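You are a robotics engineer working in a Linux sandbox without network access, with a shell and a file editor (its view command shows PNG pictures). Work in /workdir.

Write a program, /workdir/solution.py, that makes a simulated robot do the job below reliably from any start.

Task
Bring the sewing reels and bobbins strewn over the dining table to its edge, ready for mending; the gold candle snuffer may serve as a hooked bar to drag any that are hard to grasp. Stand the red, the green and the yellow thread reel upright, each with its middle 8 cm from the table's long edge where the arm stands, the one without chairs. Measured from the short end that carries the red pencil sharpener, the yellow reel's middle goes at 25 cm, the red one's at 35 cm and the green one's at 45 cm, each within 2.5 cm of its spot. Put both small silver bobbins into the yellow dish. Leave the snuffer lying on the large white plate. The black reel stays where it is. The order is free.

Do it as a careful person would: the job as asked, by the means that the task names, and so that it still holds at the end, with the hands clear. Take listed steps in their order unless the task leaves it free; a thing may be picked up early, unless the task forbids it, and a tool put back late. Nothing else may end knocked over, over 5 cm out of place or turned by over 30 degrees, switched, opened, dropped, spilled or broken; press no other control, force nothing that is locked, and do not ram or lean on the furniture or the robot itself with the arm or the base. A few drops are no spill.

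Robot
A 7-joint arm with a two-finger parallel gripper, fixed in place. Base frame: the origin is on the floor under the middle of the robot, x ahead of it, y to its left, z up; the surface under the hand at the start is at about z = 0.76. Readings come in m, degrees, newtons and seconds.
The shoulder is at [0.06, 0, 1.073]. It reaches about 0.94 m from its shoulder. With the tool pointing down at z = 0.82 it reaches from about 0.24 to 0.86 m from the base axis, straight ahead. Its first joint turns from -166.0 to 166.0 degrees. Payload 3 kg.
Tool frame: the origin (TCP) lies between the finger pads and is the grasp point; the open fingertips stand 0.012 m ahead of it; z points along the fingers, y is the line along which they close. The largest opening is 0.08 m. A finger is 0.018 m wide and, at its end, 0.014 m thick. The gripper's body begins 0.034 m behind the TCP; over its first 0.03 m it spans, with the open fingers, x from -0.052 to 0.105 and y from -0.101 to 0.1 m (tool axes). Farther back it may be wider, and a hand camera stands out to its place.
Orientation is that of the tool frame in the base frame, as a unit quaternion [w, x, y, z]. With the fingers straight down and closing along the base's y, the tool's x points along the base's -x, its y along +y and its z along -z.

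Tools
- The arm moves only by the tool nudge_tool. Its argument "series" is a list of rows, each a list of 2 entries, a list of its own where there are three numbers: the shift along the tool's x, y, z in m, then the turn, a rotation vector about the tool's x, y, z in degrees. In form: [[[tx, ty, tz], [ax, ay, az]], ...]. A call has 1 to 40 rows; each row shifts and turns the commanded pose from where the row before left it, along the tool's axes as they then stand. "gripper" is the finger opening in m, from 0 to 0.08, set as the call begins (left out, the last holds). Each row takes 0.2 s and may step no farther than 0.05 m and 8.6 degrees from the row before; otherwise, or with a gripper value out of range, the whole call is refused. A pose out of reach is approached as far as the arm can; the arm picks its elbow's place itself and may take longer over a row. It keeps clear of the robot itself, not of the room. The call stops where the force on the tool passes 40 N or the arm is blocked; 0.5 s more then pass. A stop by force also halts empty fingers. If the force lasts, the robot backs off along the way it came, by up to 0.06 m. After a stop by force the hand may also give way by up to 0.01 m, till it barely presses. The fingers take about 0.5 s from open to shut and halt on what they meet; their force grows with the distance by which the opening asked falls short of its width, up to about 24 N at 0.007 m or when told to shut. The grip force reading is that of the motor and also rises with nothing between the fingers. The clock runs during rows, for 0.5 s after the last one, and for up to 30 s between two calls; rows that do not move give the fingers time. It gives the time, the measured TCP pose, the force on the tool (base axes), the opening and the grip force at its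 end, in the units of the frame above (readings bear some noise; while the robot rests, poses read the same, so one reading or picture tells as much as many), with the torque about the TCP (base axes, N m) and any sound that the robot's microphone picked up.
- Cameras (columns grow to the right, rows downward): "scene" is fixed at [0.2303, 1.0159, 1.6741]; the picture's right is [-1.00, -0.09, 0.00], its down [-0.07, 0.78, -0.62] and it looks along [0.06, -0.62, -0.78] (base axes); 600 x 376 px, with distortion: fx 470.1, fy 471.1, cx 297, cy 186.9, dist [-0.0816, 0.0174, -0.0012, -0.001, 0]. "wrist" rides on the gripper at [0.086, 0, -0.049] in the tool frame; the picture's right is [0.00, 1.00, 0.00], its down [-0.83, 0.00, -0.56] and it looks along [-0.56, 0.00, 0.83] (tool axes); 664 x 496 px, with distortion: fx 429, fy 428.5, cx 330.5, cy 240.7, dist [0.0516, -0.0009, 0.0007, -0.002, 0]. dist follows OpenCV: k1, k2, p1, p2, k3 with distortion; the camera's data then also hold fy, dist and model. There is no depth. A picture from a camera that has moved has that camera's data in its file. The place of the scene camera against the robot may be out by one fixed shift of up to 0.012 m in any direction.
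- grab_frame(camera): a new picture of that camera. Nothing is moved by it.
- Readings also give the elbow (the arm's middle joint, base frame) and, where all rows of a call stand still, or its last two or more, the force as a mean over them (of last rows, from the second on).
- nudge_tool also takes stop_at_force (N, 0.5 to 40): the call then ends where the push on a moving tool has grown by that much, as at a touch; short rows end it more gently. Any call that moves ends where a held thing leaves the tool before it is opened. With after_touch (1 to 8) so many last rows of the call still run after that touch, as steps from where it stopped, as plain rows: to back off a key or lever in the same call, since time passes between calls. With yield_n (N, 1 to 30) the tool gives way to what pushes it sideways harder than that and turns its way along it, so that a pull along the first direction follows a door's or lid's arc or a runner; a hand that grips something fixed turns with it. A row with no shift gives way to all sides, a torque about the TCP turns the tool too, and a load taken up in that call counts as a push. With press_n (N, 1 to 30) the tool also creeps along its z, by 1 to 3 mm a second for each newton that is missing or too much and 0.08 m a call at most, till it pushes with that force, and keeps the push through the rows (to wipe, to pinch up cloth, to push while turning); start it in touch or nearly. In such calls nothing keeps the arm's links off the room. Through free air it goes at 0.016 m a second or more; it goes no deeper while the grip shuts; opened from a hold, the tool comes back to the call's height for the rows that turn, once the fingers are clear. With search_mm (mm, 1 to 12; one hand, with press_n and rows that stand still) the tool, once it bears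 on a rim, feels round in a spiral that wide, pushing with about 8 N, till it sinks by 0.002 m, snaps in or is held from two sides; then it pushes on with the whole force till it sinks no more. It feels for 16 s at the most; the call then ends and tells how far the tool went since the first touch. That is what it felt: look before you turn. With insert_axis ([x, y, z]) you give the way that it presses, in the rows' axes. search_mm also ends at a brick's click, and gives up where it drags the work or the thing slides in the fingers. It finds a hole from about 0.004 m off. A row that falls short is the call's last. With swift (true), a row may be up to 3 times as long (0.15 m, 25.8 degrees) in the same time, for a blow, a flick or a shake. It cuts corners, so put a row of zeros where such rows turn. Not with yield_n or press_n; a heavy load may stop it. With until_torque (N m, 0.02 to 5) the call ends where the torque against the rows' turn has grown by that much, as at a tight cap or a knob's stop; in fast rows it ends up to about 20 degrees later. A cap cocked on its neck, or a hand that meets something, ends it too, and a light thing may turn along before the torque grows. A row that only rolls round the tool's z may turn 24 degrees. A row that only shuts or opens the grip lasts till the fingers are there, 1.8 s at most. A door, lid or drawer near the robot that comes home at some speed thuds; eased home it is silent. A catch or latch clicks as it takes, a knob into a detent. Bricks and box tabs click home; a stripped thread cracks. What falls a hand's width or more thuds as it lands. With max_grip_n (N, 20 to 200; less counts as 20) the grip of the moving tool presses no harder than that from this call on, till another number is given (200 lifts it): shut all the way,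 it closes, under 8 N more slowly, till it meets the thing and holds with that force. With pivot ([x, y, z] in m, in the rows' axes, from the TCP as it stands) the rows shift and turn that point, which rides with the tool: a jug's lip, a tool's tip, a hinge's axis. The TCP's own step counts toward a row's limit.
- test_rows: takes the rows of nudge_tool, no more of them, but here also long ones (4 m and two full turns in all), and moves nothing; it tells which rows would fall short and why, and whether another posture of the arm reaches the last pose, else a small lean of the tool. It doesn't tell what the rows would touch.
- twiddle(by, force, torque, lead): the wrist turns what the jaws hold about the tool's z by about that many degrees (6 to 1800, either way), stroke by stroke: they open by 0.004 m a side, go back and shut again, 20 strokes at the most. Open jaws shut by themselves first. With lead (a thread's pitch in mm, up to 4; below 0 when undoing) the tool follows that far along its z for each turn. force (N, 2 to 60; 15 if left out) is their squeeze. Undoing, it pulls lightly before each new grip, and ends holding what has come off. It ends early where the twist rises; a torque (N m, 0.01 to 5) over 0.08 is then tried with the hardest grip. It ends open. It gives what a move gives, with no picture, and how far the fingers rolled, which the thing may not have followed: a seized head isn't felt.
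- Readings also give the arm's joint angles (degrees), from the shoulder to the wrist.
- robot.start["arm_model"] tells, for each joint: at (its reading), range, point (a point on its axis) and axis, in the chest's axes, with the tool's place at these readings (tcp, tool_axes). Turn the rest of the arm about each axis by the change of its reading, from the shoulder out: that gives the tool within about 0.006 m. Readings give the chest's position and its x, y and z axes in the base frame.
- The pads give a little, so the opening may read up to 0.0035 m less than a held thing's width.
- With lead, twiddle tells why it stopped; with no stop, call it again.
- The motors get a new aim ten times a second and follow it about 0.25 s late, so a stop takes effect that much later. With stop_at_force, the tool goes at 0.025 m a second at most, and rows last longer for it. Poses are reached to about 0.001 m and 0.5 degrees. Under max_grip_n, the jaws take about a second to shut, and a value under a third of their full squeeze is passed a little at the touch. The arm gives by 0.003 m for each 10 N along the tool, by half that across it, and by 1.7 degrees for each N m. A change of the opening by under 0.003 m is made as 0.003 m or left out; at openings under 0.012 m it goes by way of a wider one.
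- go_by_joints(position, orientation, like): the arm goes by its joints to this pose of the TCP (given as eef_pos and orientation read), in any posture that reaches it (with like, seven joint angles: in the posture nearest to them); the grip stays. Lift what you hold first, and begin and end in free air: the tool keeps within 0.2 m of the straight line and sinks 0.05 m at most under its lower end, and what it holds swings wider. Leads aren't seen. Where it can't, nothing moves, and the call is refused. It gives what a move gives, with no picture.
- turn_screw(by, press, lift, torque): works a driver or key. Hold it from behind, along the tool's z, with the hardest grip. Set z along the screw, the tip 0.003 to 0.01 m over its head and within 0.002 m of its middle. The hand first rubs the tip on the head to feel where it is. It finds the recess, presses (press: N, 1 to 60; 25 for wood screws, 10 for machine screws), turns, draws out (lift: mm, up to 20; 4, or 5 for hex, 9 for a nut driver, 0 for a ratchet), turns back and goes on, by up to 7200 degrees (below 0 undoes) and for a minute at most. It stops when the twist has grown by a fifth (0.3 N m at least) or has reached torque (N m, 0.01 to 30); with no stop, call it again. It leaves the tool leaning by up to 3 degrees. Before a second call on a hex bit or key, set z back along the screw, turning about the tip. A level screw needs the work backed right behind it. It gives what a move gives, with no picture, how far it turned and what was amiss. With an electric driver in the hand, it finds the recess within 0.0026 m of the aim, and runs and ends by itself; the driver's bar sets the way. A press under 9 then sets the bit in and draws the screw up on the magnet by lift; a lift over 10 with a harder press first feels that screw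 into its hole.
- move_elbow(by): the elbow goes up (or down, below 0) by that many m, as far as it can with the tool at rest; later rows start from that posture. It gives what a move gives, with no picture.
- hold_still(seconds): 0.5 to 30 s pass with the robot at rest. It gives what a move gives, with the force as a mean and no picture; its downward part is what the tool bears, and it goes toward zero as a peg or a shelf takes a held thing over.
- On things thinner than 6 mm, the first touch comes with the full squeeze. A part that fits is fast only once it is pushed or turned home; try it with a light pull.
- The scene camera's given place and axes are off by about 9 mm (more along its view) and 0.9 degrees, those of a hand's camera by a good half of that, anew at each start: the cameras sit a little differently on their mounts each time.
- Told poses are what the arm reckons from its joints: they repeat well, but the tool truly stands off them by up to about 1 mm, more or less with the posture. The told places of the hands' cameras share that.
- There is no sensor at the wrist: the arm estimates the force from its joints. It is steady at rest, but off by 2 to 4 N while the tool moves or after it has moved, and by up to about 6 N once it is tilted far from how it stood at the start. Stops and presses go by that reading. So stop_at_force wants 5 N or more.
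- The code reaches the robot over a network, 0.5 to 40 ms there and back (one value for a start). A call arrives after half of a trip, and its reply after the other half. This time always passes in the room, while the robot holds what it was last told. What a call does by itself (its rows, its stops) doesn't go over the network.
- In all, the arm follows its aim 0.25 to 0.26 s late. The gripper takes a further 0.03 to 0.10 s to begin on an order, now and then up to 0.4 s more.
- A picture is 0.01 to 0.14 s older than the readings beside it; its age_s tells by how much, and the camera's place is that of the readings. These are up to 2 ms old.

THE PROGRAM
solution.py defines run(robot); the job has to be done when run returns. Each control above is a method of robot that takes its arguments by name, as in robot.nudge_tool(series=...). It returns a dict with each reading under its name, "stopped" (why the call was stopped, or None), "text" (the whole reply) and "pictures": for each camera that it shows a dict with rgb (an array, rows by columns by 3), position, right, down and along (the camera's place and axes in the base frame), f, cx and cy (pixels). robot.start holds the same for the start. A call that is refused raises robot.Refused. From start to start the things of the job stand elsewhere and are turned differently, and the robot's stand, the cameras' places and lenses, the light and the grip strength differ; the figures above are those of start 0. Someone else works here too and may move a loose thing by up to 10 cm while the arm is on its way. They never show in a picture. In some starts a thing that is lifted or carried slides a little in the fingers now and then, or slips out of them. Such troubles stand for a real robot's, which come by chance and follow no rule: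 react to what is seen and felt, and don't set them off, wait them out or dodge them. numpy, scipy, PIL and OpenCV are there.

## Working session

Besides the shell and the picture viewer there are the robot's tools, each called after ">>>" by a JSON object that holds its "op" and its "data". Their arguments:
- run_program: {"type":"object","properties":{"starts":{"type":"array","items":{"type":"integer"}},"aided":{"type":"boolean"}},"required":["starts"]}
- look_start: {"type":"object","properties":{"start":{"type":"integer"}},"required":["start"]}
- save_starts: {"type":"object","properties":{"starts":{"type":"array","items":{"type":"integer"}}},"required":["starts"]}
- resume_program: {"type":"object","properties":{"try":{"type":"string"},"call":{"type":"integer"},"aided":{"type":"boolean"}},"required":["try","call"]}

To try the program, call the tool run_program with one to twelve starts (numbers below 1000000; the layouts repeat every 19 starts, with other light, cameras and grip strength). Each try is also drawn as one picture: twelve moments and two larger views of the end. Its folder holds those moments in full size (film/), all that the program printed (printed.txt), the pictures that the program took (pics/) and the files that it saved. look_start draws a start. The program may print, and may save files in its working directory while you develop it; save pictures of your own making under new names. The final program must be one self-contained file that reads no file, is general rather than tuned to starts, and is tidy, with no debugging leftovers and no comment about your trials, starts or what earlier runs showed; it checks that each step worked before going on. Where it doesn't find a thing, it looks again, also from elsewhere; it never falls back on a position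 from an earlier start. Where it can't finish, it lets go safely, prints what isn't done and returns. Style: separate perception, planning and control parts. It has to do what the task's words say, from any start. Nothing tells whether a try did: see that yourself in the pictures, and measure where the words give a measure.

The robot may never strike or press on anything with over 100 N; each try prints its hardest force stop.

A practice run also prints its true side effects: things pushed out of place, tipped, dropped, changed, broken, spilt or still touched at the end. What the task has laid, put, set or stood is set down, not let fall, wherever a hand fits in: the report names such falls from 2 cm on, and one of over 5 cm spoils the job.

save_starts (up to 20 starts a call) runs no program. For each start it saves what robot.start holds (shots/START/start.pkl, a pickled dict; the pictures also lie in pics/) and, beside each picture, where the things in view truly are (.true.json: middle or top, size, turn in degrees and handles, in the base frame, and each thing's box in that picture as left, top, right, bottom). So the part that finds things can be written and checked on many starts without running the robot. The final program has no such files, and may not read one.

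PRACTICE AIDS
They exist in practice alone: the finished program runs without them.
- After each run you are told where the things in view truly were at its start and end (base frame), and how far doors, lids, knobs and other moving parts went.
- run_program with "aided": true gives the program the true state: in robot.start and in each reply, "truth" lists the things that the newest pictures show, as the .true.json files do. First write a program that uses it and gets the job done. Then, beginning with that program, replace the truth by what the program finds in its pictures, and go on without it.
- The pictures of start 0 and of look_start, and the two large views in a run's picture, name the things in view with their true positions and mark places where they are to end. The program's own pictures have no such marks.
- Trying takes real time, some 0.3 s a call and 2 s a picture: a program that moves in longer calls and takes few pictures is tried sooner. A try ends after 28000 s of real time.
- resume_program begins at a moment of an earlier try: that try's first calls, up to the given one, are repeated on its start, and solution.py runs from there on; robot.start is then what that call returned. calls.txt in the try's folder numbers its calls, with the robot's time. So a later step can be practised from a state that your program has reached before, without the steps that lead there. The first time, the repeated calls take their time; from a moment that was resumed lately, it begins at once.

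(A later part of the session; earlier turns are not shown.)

```bash
cd /workdir && wc -l src/* && cat src/a_head.py && cat src/b_perception.py | head -420
```

```text
  101 src/a_head.py
  697 src/b_perception.py
  353 src/c_planning.py
  118 src/d_control.py
  305 src/e_job.py
 1574 total
"""Lay out the sewing things at the edge of the dining table.

Perception finds the table and the things in the hand camera's pictures, planning chooses
views, grasps and ways, control moves the arm, and the job ties these together.
Lengths are in m, angles in degrees, places in the base frame.
"""
import math
from contextlib import suppress
from dataclasses import dataclass, replace
from functools import cached_property, partial
from itertools import product

import cv2
import numpy as np
from scipy.optimize import least_squares
from scipy.spatial.transform import Rotation

# The job: each reel's distance from the sharpener's end and from the long edge.
SPOTS = {"yellow": 0.25, "red": 0.35, "green": 0.45}
SPOT_INSET = 0.08
SPOT_TOLERANCE = 0.015
KINDS = (*SPOTS, "bobbin", "dish", "plate", "snuffer")
NAMES = {kind: f"{kind} reel" if kind in SPOTS else kind for kind in KINDS}

# The things. Heights count from the table top.
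TABLE_Z = 0.76
# The table's edges are rounded, so in pictures they seem to lie this far inside it.
EDGE_ROUNDING = 0.004
DISH_RADIUS, DISH_HEIGHT, DISH_FLOOR = 0.0392, 0.036, 0.004
PLATE_RADIUS, PLATE_HEIGHT = 0.099, 0.02
VESSELS = {"dish": (DISH_RADIUS, DISH_HEIGHT), "plate": (PLATE_RADIUS, PLATE_HEIGHT)}
HANDLE_RADIUS, ROD_RADIUS, BELL_RADIUS = 0.0075, 0.00175, 0.014
# The snuffer's stations count from its middle towards the bell.
HANDLE_END, ROD_START, ROD_BEND, ROD_END, BELL_AT = -0.109, -0.029, 0.047, 0.081, 0.093
ROD_RISE = ([ROD_START, ROD_BEND, ROD_END], [0.0003, 0.002, 0.012])


@dataclass(frozen=True)
class Spool:
    """The shape of a reel or a bobbin: two flanges and a barrel."""
    radius: float
    length: float
    barrel: float
    flange: float


REEL = Spool(0.013, 0.040, 0.0115, 0.003)
BOBBIN = Spool(0.0105, 0.012, 0.004, 0.001)

# The hand, in tool axes.
FINGER_TIP, FINGER_WIDTH, FINGER_THICKNESS, BODY_FRONT = 0.0125, 0.018, 0.014, -0.034
MAX_GAP = 0.08
CAMERA_AT, CAMERA_ALONG = np.array([0.086, 0.0, -0.049]), np.array([-0.562, 0.0, 0.827])

UP = np.array([0.0, 0.0, 1.0])


class Trouble(Exception):
    """A step has not gone as planned."""


class NotFound(Trouble):
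    """A thing is not to be seen from anywhere."""


def shape_of(kind):
    return BOBBIN if kind == "bobbin" else REEL


def heading(angle):
    """The level unit vector that points this many degrees from the base's x."""
    angle = np.radians(angle)
    return np.stack([np.cos(angle), np.sin(angle), np.zeros_like(angle)], axis=-1)


def bearing(vector):
    return math.degrees(math.atan2(vector[1], vector[0]))


def wrap(angle, lowest=-180.0):
    return (angle - lowest) % 360.0 + lowest


def unit(vector):
    return vector / np.maximum(np.linalg.norm(vector, axis=-1, keepdims=True), 1e-9)


def apart(a, b):
    """The distance between two places as seen from above."""
    return math.hypot(a[0] - b[0], a[1] - b[1])


def at_height(place, height):
    return np.array([place[0], place[1], TABLE_Z + height])


def square_grid(reach, step):
    ticks = np.arange(-math.ceil(reach / step), math.ceil(reach / step) + 1) * step
    return np.stack(np.meshgrid(ticks, ticks), axis=-1).reshape(-1, 2)


# ======================================================================================
# Perception
# ======================================================================================

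# Ranges of log brightness, greenness and warmth, in pictures balanced on the table's wood.
COLOURS = {
    "red": ((-1.3, 1.2), (-1.0, -0.21), (0.3, 1.4)),
    "green": ((-1.3, 1.2), (0.22, 1.3), (-0.3, 0.45)),
    "yellow": ((-0.8, 1.2), (0.205, 0.95), (0.48, 1.5)),
    "black": ((-1.3, 0.15), (-0.14, 0.16), (-0.3, 0.42)),
    "tan": ((-0.15, 1.0), (0.05, 0.25), (0.4, 1.0)),
    "silver": ((-0.35, 2.0), (-0.13, 0.17), (-0.3, 0.42)),
    "plate": ((0.3, 2.0), (-0.13, 0.17), (-0.3, 0.38)),
    "gold": ((-1.0, 2.0), (0.35, 1.35), (0.95, 2.6)),
    "handle": ((-1.6, -0.15), (-0.2, 0.16), (0.05, 0.85)),
    "dish": ((-1.5, 2.0), (0.62, 3.0), (1.05, 4.0)),
    "sharpener": ((-1.0, 1.0), (-2.0, -0.55), (0.7, 2.4)),
    "wood": ((-0.42, 0.45), (-0.12, 0.09), (0.56, 1.15)),
    "brown": ((-1.6, 0.8), (-0.2, 0.2), (0.4, 1.4)),
    "floor": ((-0.6, 2.5), (-0.17, 0.2), (-0.4, 0.33)),
}


def likeness(features, colour):
    """How well features fit a colour, from 0 to 1; NaN where nothing is seen."""
    low, high = np.array(COLOURS[colour], np.float32).T
    inside = np.minimum(features - low, high - features) / np.float32([0.2, 0.06, 0.1])
    return np.clip(np.minimum(np.minimum(inside[..., 0], inside[..., 1]), inside[..., 2]) + 0.5, 0, 1)


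def share(values, axis=-1):
    """The mean, with unseen samples counting as zero."""
    return np.nan_to_num(values).mean(axis=axis)


def seen_mean(values, least_seen=0.25):
    """The mean of the seen samples; NaN where too small a part of them is seen."""
    seen = np.isfinite(values).sum(axis=-1)
    return np.where(seen > least_seen * values.shape[-1], np.nansum(values, axis=-1) / np.maximum(seen, 1), np.nan)


def disc(diameter):
    size = 2 * int(diameter / 2) + 1
    return cv2.getStructuringElement(cv2.MORPH_ELLIPSE, (size, size))


def outward_normals(curve):
    """Unit normals of a convex curve of pixels, pointing away from its middle."""
    normals = unit(np.gradient(curve, axis=0)[:, ::-1] * [1, -1])
    return normals if np.sum(normals * (curve - curve.mean(axis=0))) > 0 else -normals


class View:
    """A picture with its camera. `mount` is the camera's shift and turn off its told place."""

    def __init__(self, picture, mount=None, gap=None):
        self.mount = np.zeros(6) if mount is None else mount
        self.told_origin = np.array(picture["position"], float)
        self.told_axes = np.array([picture["right"], picture["down"], picture["along"]], float).T
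        self.focal = np.array([picture["f"], picture.get("fy", picture["f"])], float)
        self.principal = np.array([picture["cx"], picture["cy"]], float)
        self.distortion = np.array(picture.get("dist", np.zeros(5)), float)
        hidden = self.finger_mask(picture["rgb"].shape[:2], gap)
        self.features = self.balanced_features(picture["rgb"], hidden)

    def finger_mask(self, shape, gap):
        """The pixels that the fingers may cover at this opening."""
        mask = np.zeros(shape, np.uint8)
        if gap is None:
            return mask > 0
        axes = np.array([[0.0, 1.0, 0.0], np.cross(CAMERA_ALONG, [0.0, 1.0, 0.0]), CAMERA_ALONG])
        for side in (-1, 1):
            for low, high in (((FINGER_TIP, 0.0), (-0.006, 0.003)), ((-0.006, 0.003), (-0.02, 0.02))):
                corners = np.array([(x * FINGER_WIDTH / 2, side * (gap / 2 + y), z)
                                    for z, flare in (low, high) for x in (-1, 1)
                                    for y in (-0.001, FINGER_THICKNESS + flare)])
                pixels = self.pixels_of((corners - CAMERA_AT) @ axes.T)
                cv2.fillConvexPoly(mask, cv2.convexHull(pixels.astype(np.int32)), 1)
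        return cv2.dilate(mask, np.ones((55, 55), np.uint8)) > 0

    @staticmethod
    def balanced_features(rgb, hidden):
        logs = np.log(cv2.GaussianBlur(np.asarray(rgb, np.float32), (0, 0), 0.8) + 5)
        features = logs @ np.float32([[0.4, -1, 1], [0.45, 2, 0], [0.15, -1, -1]])
        wood = features[(features[..., 2] > 0.5) & (np.abs(features[..., 1]) < 0.22) & ~hidden]
        if len(wood) < 2000:
            wood = np.float32([[np.median(features[..., 0]) - 0.5, 0.0, 0.85]])
        features -= [np.median(wood[:, 0]), np.median(wood[:, 1]), np.percentile(wood[:, 2], 70) - 0.85]
        features[hidden] = np.nan
        return features

    @property
    def origin(self):
        return self.told_origin + self.told_axes @ self.mount[:3]

    @property
    def axes(self):
        return self.told_axes @ cv2.Rodrigues(self.mount[3:])[0]

    def pixels_of(self, local):
        depth = np.where(local[..., 2] > 0.01, local[..., 2], 0.01)
        x, y = np.clip(local[..., 0] / depth, -2, 2), np.clip(local[..., 1] / depth, -2, 2)
        k1, k2, p1, p2, k3 = self.distortion
        r2 = x * x + y * y
        gain = 1 + r2 * (k1 + r2 * (k2 + r2 * k3))
        bent = np.stack([x * gain + 2 * p1 * x * y + p2 * (r2 + 2 * x * x),
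                         y * gain + p1 * (r2 + 2 * y * y) + 2 * p2 * x * y], axis=-1)
        return bent * self.focal + self.principal

    def project(self, points, mount=None):
        mount = self.mount if mount is None else mount
        told = (points - self.told_origin) @ self.told_axes
        return self.pixels_of((told - mount[:3]) @ cv2.Rodrigues(mount[3:])[0])

    def on_level(self, pixels, height):
        """Where the rays through these pixels meet the level at this height over the table."""
        pixels = np.asarray(pixels, float)
        matrix = np.array([[self.focal[0], 0, self.principal[0]], [0, self.focal[1], self.principal[1]], [0, 0, 1]])
        flat = cv2.undistortPoints(pixels.reshape(-1, 1, 2), matrix, self.distortion).reshape(-1, 2)
        rays = np.column_stack([flat, np.ones(len(flat))]) @ self.axes.T
        reach = (TABLE_Z + height - self.origin[2]) / np.minimum(rays[:, 2:], -0.02)
        return (self.origin + reach * rays).reshape(*pixels.shape[:-1], 3)

    def depth_of(self, points):
        return (points - self.origin) @ self.axes[:, 2]

    def scale_at(self, points):
        """Pixels per metre at these places."""
        return self.focal[0] / np.maximum(self.depth_of(points), 0.02)

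    def sample(self, pixels):
        pixels = np.asarray(pixels, np.float32)
        rows = pixels.reshape(-1, pixels.shape[-2] if pixels.ndim > 1 else 1, 2)
        values = cv2.remap(self.features, rows, None, cv2.INTER_LINEAR, borderValue=(math.nan,) * 3)
        return values.reshape(*pixels.shape[:-1], 3)

    def colour_at(self, points, colour):
        return likeness(self.sample(self.project(points)), colour)

    def mask(self, colour):
        return (np.nan_to_num(likeness(self.features, colour)) > 0.5).astype(np.uint8)

    def shows(self, point, radius=0.0):
        ring = point + radius * heading(np.arange(0.0, 360.0, 30.0))
        return bool(np.isfinite(self.sample(self.project(ring))).all())

    def edge_strength(self, pixels, normals, spread):
        """The contrast across an outline at each of its pixels, from 0 to 1."""
        step = self.sample(pixels + spread * normals) - self.sample(pixels - spread * normals)
        return np.tanh(np.sqrt((step * step) @ np.float32([1.0, 1.0, 0.5])) / 0.3)

    def blobs(self, mask, height, smallest, largest):
        """The middles, on the given level, of a mask's patches with an area in this range."""
        _, _, stats, middles = cv2.connectedComponentsWithStats(mask)
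        found = []
        for pixel_count, middle in zip(stats[1:, cv2.CC_STAT_AREA], middles[1:]):
            if pixel_count >= 20:
                place = self.on_level(middle, height)
                if smallest < pixel_count / self.scale_at(place) ** 2 < largest:
                    found.append(place)
        return found


@dataclass(frozen=True)
class Table:
    """A frame on the table top: along the long edge by the arm, and inwards from it."""
    origin: np.ndarray
    along: np.ndarray
    inward: np.ndarray

    def place(self, along, inward):
        return self.origin + along * self.along + inward * self.inward

    def coordinates(self, points):
        return (points - self.origin) @ self.along, (points - self.origin) @ self.inward


def border_points(view):
    """Places where wood borders on floor, each with the level direction into the wood."""
    floor = cv2.morphologyEx(view.mask("floor"), cv2.MORPH_CLOSE, disc(7))
    floor = cv2.morphologyEx(floor, cv2.MORPH_OPEN, disc(15))
    rows, columns = np.nonzero(cv2.dilate(floor, disc(3)) > floor)
    if not len(rows):
        return np.zeros((0, 3)), np.zeros((0, 3))
    soft = cv2.GaussianBlur(floor.astype(np.float32), (0, 0), 4)
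    into = -unit(np.stack([slope[rows, columns] for slope in np.gradient(soft)[::-1]], axis=-1))
    pixels = np.column_stack([columns, rows]).astype(float)
    wooden = share(likeness(view.sample(pixels[:, None] + into[:, None] * [[5], [10], [16], [24]]), "brown"))
    places = view.on_level(pixels, 0.0)
    tangents = unit(view.on_level(pixels + into[:, ::-1] * [1, -1], 0.0) - places)
    normals = np.cross(UP, tangents)
    normals *= np.sign(np.sum(normals * (view.on_level(pixels + into, 0.0) - places), axis=1, keepdims=True))
    keep = (wooden > 0.7) & (np.linalg.norm(places - view.origin, axis=1) < 3 * (view.origin[2] - TABLE_Z))
    return places[keep], normals[keep]


def densest(values, width):
    """Which values lie in the fullest window of this width."""
    if not len(values):
        return np.zeros(0, bool)
    ordered = np.sort(values)
    first = ordered[np.argmax(np.searchsorted(ordered, ordered + width) - np.arange(len(ordered)))]
    return (values >= first) & (values <= first + width)


def find_long_edge(views, stand):
    """The edge that has the arm's stand outside it, as a Table with its origin opposite the stand."""
    if not views:
        return None
    places, normals = (np.vstack(part) for part in zip(*map(border_points, views)))
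    best = np.zeros((0, 3))
    for inward in heading(np.arange(0.0, 360.0, 1.0)):
        depth = (places - stand) @ inward
        facing = (normals @ inward > 0.95) & (depth > 0.1) & (depth < 0.8)
        line = places[facing][densest(depth[facing], 0.02)]
        if len(line) > len(best):
            best = line
    if len(best) < 100:
        return None
    dx, dy, x, y = cv2.fitLine(best[:, :2].astype(np.float32), cv2.DIST_HUBER, 0.002, 1e-4, 1e-4).ravel()
    inward, point = np.array([-dy, dx, 0.0], float), at_height((x, y), 0.0)
    depth = (point - stand) @ inward
    inward *= np.sign(depth)
    return Table(at_height(stand + abs(depth) * inward, 0.0), np.cross(UP, inward), inward)


def find_short_end(views, edge, side):
    """The Table that starts at the corner on one side (+1 left, -1 right), if that end is seen."""
    places, normals = (np.vstack(part) for part in zip(*map(border_points, views)))
    along, inward = edge.coordinates(places)
    facing = (normals @ edge.along * side < -0.95) & (inward > 0.01) & (inward < 0.45)
    line = densest(along[facing], 0.02)
    if len(np.unique(np.round(inward[facing][line], 2))) < 17:
        return None
    return Table(edge.place(np.median(along[facing][line]), 0.0), -side * edge.along, edge.inward)


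def shows_sharpener(view, table):
    """Whether a bulky red thing stands at the short end where this Table starts."""
    red = cv2.morphologyEx(view.mask("sharpener"), cv2.MORPH_OPEN, disc(7))
    places = [table.coordinates(place) for place in view.blobs(red, 0.05, 0.0012, 0.04)]
    return any(-0.08 < along < 0.18 and 0.0 < inward < 1.2 for along, inward in places)


@dataclass(frozen=True)
class Sighting:
    """A thing found in a view. `lying` is the heading of a spool that lies on its side."""
    kind: str
    view: View
    pixel: np.ndarray
    height: float
    score: float
    lying: float = None

    @property
    def place(self):
        return self.view.on_level(self.pixel, self.height)


class SpoolSketch:
    """How a spool in a given pose would look in a view: its outline and sample pixels."""

    def __init__(self, view, shape, place, lying):
        axis = UP if lying is None else heading(lying)
        middle = at_height(place, shape.length / 2 if lying is None else shape.radius)
        sight = unit(view.origin - middle)
        axis = axis * math.copysign(1.0, axis @ sight)
        facing = axis @ sight
        front = unit(sight - facing * axis)
        across = np.cross(axis, front)

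        def arc(station, radius, span, count):
            angles = np.radians(np.linspace(-span, span, count))[:, None]
            return view.project(middle + station * axis + radius * (np.cos(angles) * front + np.sin(angles) * across))

        face = (shape.length - shape.flange) / 2
        self.height = shape.length / 2 + face if lying is None else shape.radius
        self.anchor = view.project(at_height(place, self.height))
        self.scale = view.scale_at(middle)
        curves = [arc(face, shape.radius, 174, 30), arc(-face - shape.flange / 3, shape.radius, 75, 11)]
        normals = [outward_normals(curve) for curve in curves]
        hidden = (shape.radius - shape.barrel) * facing / math.sqrt(1.0001 - facing ** 2)
        stations = np.linspace(-0.7 * face, max(0.7 * face - hidden, -0.6 * face), 5)
        if shape is REEL and facing < 0.95:
            for side in (-1, 1):
                curves.append(view.project(middle + stations[:, None] * axis + side * shape.barrel * across))
                normals.append(np.tile(unit(curves[-1][2] - view.project(middle + stations[2] * axis)), (5, 1)))
        self.outline, self.normals = np.vstack(curves), np.vstack(normals)
        self.barrel = np.vstack([arc(station, shape.barrel, 45, 3) for station in stations])
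        if facing > 0.3:
            self.ends = np.vstack([arc(shape.length / 2, part * shape.radius, 160, 8) for part in (0.3, 0.7)])
        else:
            self.ends = np.vstack([arc(side * face, shape.radius, 50, 6) for side in (-1, 1)])
        rim = cv2.convexHull(self.outline.astype(np.float32))[:, 0]
        self.around = rim + unit(rim - rim.mean(axis=0)) * 0.005 * self.scale

    def match(self, view, kind, shifts, spread):
        """Scores for the edges, the flanges' colour and the rest, for each shift in the picture."""
        shifts = shifts[:, None]
        edges = share(view.edge_strength(self.outline + shifts, self.normals, spread))
        ends = share(likeness(view.sample(self.ends + shifts), "silver" if kind == "bobbin" else "tan"))
        if kind == "bobbin":
            rest = share(likeness(view.sample(self.around + shifts), "brown"))
        else:
            rest = share(likeness(view.sample(self.barrel + shifts), kind))
        return edges, ends, rest


def fit_spool(view, kind, place, lying, reach):
    """The best fit of a spool within reach of a place, with the weakest of its three scores."""
    shape = shape_of(kind)
    for step, colour_weight in ((0.0015, 0.5), (0.0003, 0.1)):
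        sketch = SpoolSketch(view, shape, place, lying)
        shifts = square_grid(reach, step) * sketch.scale
        edges, ends, rest = sketch.match(view, kind, shifts, max(1.3, (0.0003 + 0.6 * step) * sketch.scale))
        best = np.argmax(edges + colour_weight * (ends + rest))
        pixel = sketch.anchor + shifts[best]
        place, reach = view.on_level(pixel, sketch.height), 0.0015
    score = 0.6 * edges[best] + 0.2 * (ends[best] + rest[best])
    return Sighting(kind, view, pixel, sketch.height, float(score), lying), min(edges[best], ends[best], rest[best])


def spool_at(view, kind, place):
    """The reel of this colour, or the bobbin, that makes the coloured patch seen at a place."""
    best, weakest = fit_spool(view, kind, place, None, 0.012)
    if best.score < 0.9:
        place = view.on_level(view.project(place), 0.012)
        fits = [fit_spool(view, kind, place, angle, 0.009) for angle in np.arange(0.0, 180.0, 20.0)]
        rough = max(fits, key=lambda fit: fit[0].score)[0]
        if rough.score > max(best.score - 0.05, 0.5):
            fits = [fit_spool(view, kind, rough.place, rough.lying + turn, 0.0015) for turn in range(-10, 11, 2)]
            lying = max(fits, key=lambda fit: fit[0].score)
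            if lying[0].score > best.score + 0.04:
                best, weakest = lying
    if best.score < (0.82 if kind == "bobbin" else 0.7) or weakest < 0.5:
        return None
    if kind == "bobbin" and fit_spool(view, "black", best.place, None, 0.018)[0].score > best.score - 0.05:
        return None
    return best


def find_spools(view, kind, wanted):
    """All reels of one colour, or all bobbins, at places that `wanted` accepts."""
    if kind == "bobbin":
        warmth = np.clip(np.nan_to_num(view.features[..., 2], nan=0.8) * 200, 0, 255).astype(np.uint8)
        cooler = cv2.medianBlur(warmth, 151).astype(int) - warmth > 40
        mask = cv2.morphologyEx(view.mask("silver") * cooler, cv2.MORPH_CLOSE, disc(3))
        patches = view.blobs(mask, 0.008, 0.00008, 0.0011)
    else:
        patches = view.blobs(cv2.morphologyEx(view.mask(kind), cv2.MORPH_OPEN, disc(3)), 0.018, 0.00007, 0.0013)
    fits = [spool_at(view, kind, place) for place in patches if wanted(place)]
    return [fit for fit in fits if fit]


def shows_spool_at(view, thing):
    """Whether the view shows a known reel or bobbin where it was, even if its flanges are in shade."""
    sketch = SpoolSketch(view, shape_of(thing.kind), thing.place, thing.lying)
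    shifts = square_grid(0.003, 0.0005) * sketch.scale
    edges, _, rest = sketch.match(view, thing.kind, shifts, max(1.3, 0.001 * sketch.scale))
    return np.minimum(edges, rest).max() > 0.55


def vessel_fill(view, kind, place):
    """The part of the dish's or plate's wall that shows its colour, if it stands at this place."""
    radius, height = VESSELS[kind]
    wall = at_height(place, height) + 0.85 * radius * heading(np.arange(0.0, 360.0, 5.0))
    return np.nan_to_num(seen_mean(view.colour_at(wall, kind)))


def find_vessel(view, kind, wanted):
    """The dish or the plate: a disc of its colour and size, placed by the edge of its rim."""
    (radius, height), least_seen = VESSELS[kind], 0.5 if kind == "dish" else 0.3
    ring = heading(np.arange(0.0, 360.0, 5.0))
    rows, columns = np.nonzero(cv2.dilate(cv2.medianBlur(view.mask(kind), 9)[::8, ::8], disc(21)))
    places = view.on_level(8.0 * np.column_stack([columns, rows]), height) if len(rows) else np.zeros((0, 3))
    places = places[wanted(places)]
    if not len(places):
        return []
    inside, outside = (view.colour_at(places[:, None] + part * radius * ring[::2], kind) for part in (0.88, 1.12))
    fits = np.nan_to_num(seen_mean(inside * (1.2 - outside), 0.8 * least_seen))
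    if fits.max() < 0.4:
        return []
    place = places[np.argmax(fits)]
    for reach, step in ((0.016, 0.002), (0.002, 0.0003)):
        rim, scale = view.project(place + radius * ring), view.scale_at(place)
        shifts = square_grid(reach, step) @ np.eye(2, 3)
        spread = max(2.0, 0.001 * scale, step * scale)
        edges = view.edge_strength(view.project(place + shifts[:, None] + radius * ring), outward_normals(rim), spread)
        scores = np.nan_to_num(seen_mean(edges, least_seen))
        place = place + shifts[np.argmax(scores)]
    if scores.max() > 0.75 and vessel_fill(view, kind, place) > 0.6:
        return [Sighting(kind, view, view.project(place), height, float(scores.max()))]
    return []


def snuffer_axis(poses, stations):
    """Points on the snuffer's axis. A pose holds x, y, the heading, the lift and the slope."""
    x, y, angle, lift, slope = np.moveaxis(np.asarray(poses, float)[..., None], -2, 0)
    stations = np.asarray(stations, float)
    height = TABLE_Z + HANDLE_RADIUS + lift + slope * stations + np.interp(stations, *ROD_RISE, left=0.0)
    angle = np.radians(angle)
    return np.stack([x + stations * np.cos(angle), y + stations * np.sin(angle), height], axis=-1)


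def line_contrast(view, lines, offsets, feature, gain):
    """Along lines of points, by how much a feature exceeds that on both sides, for pairs of offsets."""
    pixels = view.project(lines)
    across = unit(pixels[:, -1:] - pixels[:, :1])[..., ::-1] * [1, -1] * view.scale_at(lines)[..., None]
    sides = np.array([across, -across])
    steps = [view.sample(pixels + inside * sides) - view.sample(pixels + beside * sides) for inside, beside in offsets]
    return seen_mean(np.stack([np.tanh(gain * step[..., feature]).mean(axis=0) for step in steps], axis=-1))


def match_rod(view, lines):
    return seen_mean(line_contrast(view, lines, [(0.0, 0.006), (0.0008, 0.003)], 1, 2.5))


def match_handle(view, lines):
    return seen_mean(np.abs(line_contrast(view, lines, [(0.003, 0.012), (0.0057, 0.0093)], 2, 5.0)))
```

```bash
cd /workdir && sed -n '421,900p' src/b_perception.py
```

```text
def match_snuffer(view, poses):
    """For each pose, how well the view shows a thin gold rod between a dull handle and a gold bell."""
    def stretch(first, last):
        return snuffer_axis(poses, np.linspace(first, last, 10))

    def gold_round_bell(radius):
        bell = snuffer_axis(poses, [BELL_AT]) - 0.0055 * UP
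        ring = radius * view.scale_at(bell)[..., None] * heading(np.arange(0.0, 360.0, 30.0))[:, :2]
        return seen_mean(likeness(view.sample(view.project(bell) + ring), "gold"))

    after, before = (match_rod(view, stretch(ROD_START + side * 0.001, ROD_START + side * 0.025)) for side in (1, -1))
    cues = np.column_stack([match_rod(view, stretch(ROD_START + 0.006, ROD_BEND - 0.004)),
                            match_handle(view, stretch(HANDLE_END + 0.004, ROD_START - 0.004)),
                            after - before, gold_round_bell(0.6 * BELL_RADIUS) - gold_round_bell(1.5 * BELL_RADIUS)])
    weights = np.array([0.5, 0.15, 0.2, 0.15])
    return np.nan_to_num(cues) @ weights / np.maximum(np.isfinite(cues) @ weights, 0.2)


def fit_snuffer(views, pose, raised=False):
    """The best pose near a given one, and its score. Only a raised one may change lift and slope."""
    steps = [0.004, 0.001, 1.0] + [0.002, 0.02] * raised
    moves = np.array(list(product(*([0.0, -step, step] for step in steps)))) @ np.eye(len(steps), 5)
    for size in (2.5, 1.2, 0.6, 0.3):
        for _ in range(4):
            poses = pose + size * moves
            poses[:, :2] = pose[:2] + size * moves[:, :2] @ heading(pose[2] + np.array([0, 90]))[:, :2]
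            scores = np.mean([match_snuffer(view, poses) for view in views], axis=0)
            best = np.argmax(scores - 0.001 * size * np.count_nonzero(moves, axis=1))
            pose = poses[best]
            if not best:
                break
    return pose, float(scores[best])


def find_snuffer(view, wanted):
    """The snuffer, traced from each patch that may be its bell."""
    gold, found = cv2.morphologyEx(view.mask("gold"), cv2.MORPH_CLOSE, disc(5)), []
    thickness = 0.007 * view.scale_at(view.on_level(view.principal, 0.0))
    angles, offsets = (grid.ravel() for grid in np.meshgrid(np.arange(0, 360.0, 2), np.arange(-6, 7) * 0.003))
    for bell in view.blobs(cv2.morphologyEx(gold, cv2.MORPH_OPEN, disc(thickness)), 0.014, 0.00015, 0.0011):
        if not wanted(bell):
            continue
        middles = bell - BELL_AT * heading(angles) + offsets[:, None] * heading(angles + 90)
        poses = np.column_stack([middles[:, :2], angles, np.zeros((len(angles), 2))])
        middle_part = snuffer_axis(poses, np.linspace(ROD_START - 0.02, ROD_BEND, 8))
        in_view = np.isfinite(view.sample(view.project(middle_part))).all(axis=(1, 2))
        if in_view.any():
            pose, score = fit_snuffer([view], poses[in_view][np.argmax(match_snuffer(view, poses[in_view]))])
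            middle, tip = snuffer_axis(pose, [0.0, BELL_AT])
            if score > 0.45 and apart(tip, bell) < 0.03:
                found.append(Sighting("snuffer", view, view.project(middle), middle[2] - TABLE_Z, score, pose[2]))
    return found


def triangulate_snuffer(sighting, other_view):
    """The snuffer's pose from a sighting and a view from elsewhere, or None where these disagree."""
    views, flat = [sighting.view, other_view], np.array([*sighting.place[:2], sighting.lying, 0.0, 0.0])
    stations = np.array([ROD_START, ROD_BEND])
    points = snuffer_axis(flat, stations)
    rays = (sighting.view.origin - points) / (sighting.view.origin - points)[:, 2:]
    poses = []
    for lift, slope in product(np.arange(0.0, 0.045, 0.002), np.arange(-0.24, 0.25, 0.04)):
        start, bend = points + rays * (lift + slope * stations)[:, None]
        angle = bearing(bend - start)
        poses.append([*(start - ROD_START * heading(angle))[:2], angle, lift, slope])
    scores = sum(match_snuffer(view, poses) for view in views) - np.abs(poses) @ [0, 0, 0, 2.0, 0.3]
    raised, raised_score = fit_snuffer(views, np.array(poses[np.argmax(scores)]), raised=True)
    flat, flat_score = fit_snuffer(views, flat)
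    pose = raised if raised_score > flat_score + 0.12 else flat
    return pose if min(match_snuffer(view, [pose])[0] for view in views) > 0.45 else None


def snuffer_side(views, pose):
    """The side to which the snuffer's bent neck has fallen over: 1 for left, -1 for right, 0 if it is upright."""
    bend, end = snuffer_axis(pose, [ROD_BEND, ROD_END])
    left, slack = heading(pose[2] + 90), square_grid(0.002, 0.001)
    scores = {}
    for side in (0, 1, -1):
        starts = bend + slack[:, :1] * left
        ends = end + (0.01 * side + slack[:, 1:]) * left - 0.0095 * abs(side) * UP
        necks = starts[:, None] + np.linspace(0.3, 0.85, 10)[:, None] * (ends - starts)[:, None]
        scores[side] = np.mean([np.nan_to_num(match_rod(view, necks)) for view in views], axis=0).max()
    return max(scores, key=lambda side: scores[side] - 0.2 * abs(side))


def shows_snuffer_at(view, pose, station):
    """Whether the view shows this station of the snuffer where the pose has it."""
    fitted, score = fit_snuffer([view], pose)
    shift = snuffer_axis(fitted, [station])[0] - snuffer_axis(pose, [station])[0]
    return score > 0.45 and abs(shift @ heading(pose[2] + 90)) < 0.004 and abs(shift @ heading(pose[2])) < 0.025


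def dish_contents(view, dish):
    """How many bobbins a view from above shows in the dish, and their mean offset from its middle."""
    offsets = square_grid(0.028, 0.001) @ np.eye(2, 3)
    offsets = offsets[np.linalg.norm(offsets, axis=1) < 0.028]
    features = view.sample(view.project(at_height(dish, DISH_FLOOR + BOBBIN.length) + offsets))
    metal = (features[:, 1] < 0.45) & (features[:, 2] < 0.85)
    tops = metal.sum() * 1e-6 / (math.pi * BOBBIN.radius ** 2)
    count = int(tops > 0.3) + int(tops > 1.4)
    return count, offsets[metal].mean(axis=0) if count else np.zeros(3)


def calibrate_mount(sightings):
    """The hand camera's shift and turn on its mount that makes the sightings of each thing agree."""
    groups = []
    for sighting in sightings:
        same = [group for group in groups if group[0].kind == sighting.kind
                and apart(group[0].place, sighting.place) < 0.025]
        if same:
            same[0].append(sighting)
        else:
            groups.append([sighting])
    groups = [group for group in groups if len(group) > 1]
    usual_error = np.array([0.003, 0.004, 0.008, 0.006, 0.006, 0.006])

    def misfits(values):
        mount, places = values[:6] * usual_error, values[6:].reshape(-1, 2) / 100
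        pixels = [sighting.view.project(at_height(place, sighting.height), mount) - sighting.pixel
                  for place, group in zip(places, groups) for sighting in group]
        return np.concatenate([values[:6] / 2, *pixels])

    start = np.concatenate([np.zeros(6), *(100 * group[0].place[:2] for group in groups)])
    rough = least_squares(misfits, start, loss="soft_l1", f_scale=2.0)
    return least_squares(misfits, rough.x, loss="cauchy").x[:6] * usual_error


@dataclass(eq=False)
class Thing:
    """What is known of a thing of the job. `trust` grows with sightings and sinks with misses."""
    kind: str
    place: np.ndarray
    lying: float
    trust: float
    sighting: Sighting = None

    def seen_in(self, view):
        return self.sighting is not None and self.sighting.view is view

    def is_as(self, earlier, tolerance):
        """Whether the thing still stands or lies as it did."""
        if self.lying is None or earlier.lying is None:
            return self.lying is earlier.lying and apart(self.place, earlier.place) < tolerance
        return apart(self.place, earlier.place) < tolerance and abs(wrap(2 * (self.lying - earlier.lying))) < 24

    def cylinders(self):
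        """Upright cylinders that together hold the thing, as (middle, radius, height)."""
        if self.kind in VESSELS:
            return [(self.place, *VESSELS[self.kind])]
        if self.kind == "snuffer":
            parts = [(station, HANDLE_RADIUS + 0.002, 2 * HANDLE_RADIUS) for station in np.arange(-0.105, 0.08, 0.008)]
            parts.append((BELL_AT, BELL_RADIUS + 0.004, 2 * BELL_RADIUS))
        else:
            shape = shape_of(self.kind)
            if self.lying is None:
                return [(self.place, shape.radius, shape.length)]
            parts = [(part * shape.length, shape.radius, 2 * shape.radius) for part in (-0.3, 0.0, 0.3)]
        return [(self.place + station * heading(self.lying), radius, height) for station, radius, height in parts]


class Relief:
    """The greatest height that clutter may have over each cell of the table, carved out by views."""
    CELL, FREE = 0.004, -1e4
    LEVELS = np.array([0.0, 0.01, 0.02, 0.03, 0.04, 0.05, 0.065, 0.08, 0.1, 0.125, 0.16, 0.2])

    def __init__(self, table):
        inward, along = np.mgrid[0:0.88:self.CELL, 0:1.5:self.CELL]
        self.places = table.place(along[..., None], inward[..., None])
        self.votes = np.zeros((len(self.LEVELS), *inward.shape), np.float32)
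        self.votes[-1] = self.votes[0, np.minimum(inward, along) < 0.015] = self.FREE

    @property
    def heights(self):
        return self.LEVELS[np.argmax(self.votes < 0, axis=0)]

    def carve(self, view, things):
        """Space is free once bare table is seen through it, or while it mostly lines up with known things."""
        verdicts = np.isfinite(view.features[..., 0]).astype(np.float32)
        ring = heading(np.arange(0.0, 360.0, 15.0))
        for middle, radius, height in (part for thing in things for part in thing.cylinders()):
            points = np.vstack([middle + (radius + 0.007) * ring + level * UP for level in (0.0, height)])
            if view.depth_of(points).min() > 0.03:
                cv2.fillConvexPoly(verdicts, cv2.convexHull(view.project(points).astype(np.int32)), -1)
        verdicts[cv2.morphologyEx(cv2.medianBlur(view.mask("wood"), 5), cv2.MORPH_OPEN, disc(15)) > 0] = self.FREE
        for level, votes in zip(self.LEVELS[:-1], self.votes):
            points = self.places + level * UP
            near = np.abs(view.depth_of(points) - 0.39) < 0.36
            votes += near * cv2.remap(verdicts, view.project(points).astype(np.float32), None, cv2.INTER_NEAREST)


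class Ground:
    """The heights of all that stands on the table, for planning."""

    def __init__(self, table, relief, things):
        self.table = table
        # Carving overrates the height of broad things, so a likelier figure is used.
        self.heights = 0.7 * cv2.morphologyEx(relief.heights, cv2.MORPH_CLOSE, disc(5))
        for middle, radius, height in (part for thing in things for part in thing.cylinders()):
            cells = np.linalg.norm(relief.places - middle, axis=-1) < radius + Relief.CELL / 2
            self.heights[cells] = np.maximum(self.heights[cells], height)

    def depth_of(self, points):
        """How far points lie under the tops of things or of the table; below 0 where they are clear."""
        columns, rows = (np.rint(part / Relief.CELL).astype(int) for part in self.table.coordinates(points))
        inside = (rows >= 0) & (rows < self.heights.shape[0]) & (columns >= 0) & (columns < self.heights.shape[1])
        return TABLE_Z + self.heights[rows * inside, columns * inside] - points[..., 2]

    def is_bare(self, points):
        """Whether all these points are well inside the table's edges, over places where nothing stands."""
        heights = self.depth_of(points) + points[..., 2] - TABLE_Z
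        return np.min(self.table.coordinates(points)) > 0.02 and heights.max() < 0.008


def find_things(view, table, kinds):
    """The sightings of things of these kinds on the table, near enough to be told apart."""
    def wanted(places):
        along, inward = table.coordinates(places)
        return (along > 0) & (inward > 0) & (inward < 0.9) & (np.linalg.norm(places - view.origin, axis=-1) < 0.65)

    found = []
    for kind in kinds:
        if kind == "snuffer":
            found += find_snuffer(view, wanted)
        else:
            found += (find_vessel if kind in VESSELS else find_spools)(view, kind, wanted)
    return found


class Scene:
    """The table and the things on it, kept up to date view by view."""

    def __init__(self, table):
        self.table, self.relief, self.things = table, Relief(table), []

    def absorb(self, view, kinds=KINDS):
        """Takes in what a view shows of things of these kinds."""
        for sighting in sorted(find_things(view, self.table, kinds), key=lambda sighting: -sighting.score):
            place, near = at_height(sighting.place, 0.0), 0.04 if sighting.kind == "snuffer" else 0.015
            known = [thing for thing in self.of_kind(sighting.kind) if apart(thing.place, place) < near]
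            thing = known[0] if known else self.add(sighting.kind, place, sighting.lying, 0.0)
            if not thing.seen_in(view):
                thing.place, thing.lying, thing.sighting = place, sighting.lying, sighting
                thing.trust = min(thing.trust + sighting.score, 2.5)
        for thing in self.things:
            if thing.kind in kinds and not thing.seen_in(view) and self.should_show(view, thing):
                thing.trust -= 0.3 / np.linalg.norm(view.origin - thing.place)
        self.things = [thing for thing in self.things if thing.trust > 0]

    def should_show(self, view, thing):
        sight = view.origin - thing.place
        if np.linalg.norm(sight) > 0.55 or (thing.kind in SPOTS and unit(sight)[2] > 0.95):
            return False
        return all(view.shows(at_height(middle, height / 2), radius + 0.012)
                   for middle, radius, height in thing.cylinders())

    def carve(self, view):
        if view.origin[2] > TABLE_Z + 0.2:
            self.relief.carve(view, self.things)

    def add(self, kind, place, lying=None, trust=1.0):
        self.things.append(Thing(kind, at_height(place, 0.0), lying, trust))
        return self.things[-1]

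    def forget(self, *things):
        self.things = [thing for thing in self.things if thing not in things]

    def of_kind(self, kind):
        """The things that may be of this kind, the likeliest first."""
        return sorted((thing for thing in self.things if thing.kind == kind), key=lambda thing: -thing.trust)

    def seen_in(self, view, kind):
        return next((thing for thing in self.of_kind(kind) if thing.seen_in(view)), None)

    def ground(self, *left_out):
        return Ground(self.table, self.relief, [thing for thing in self.things if thing not in left_out])
```

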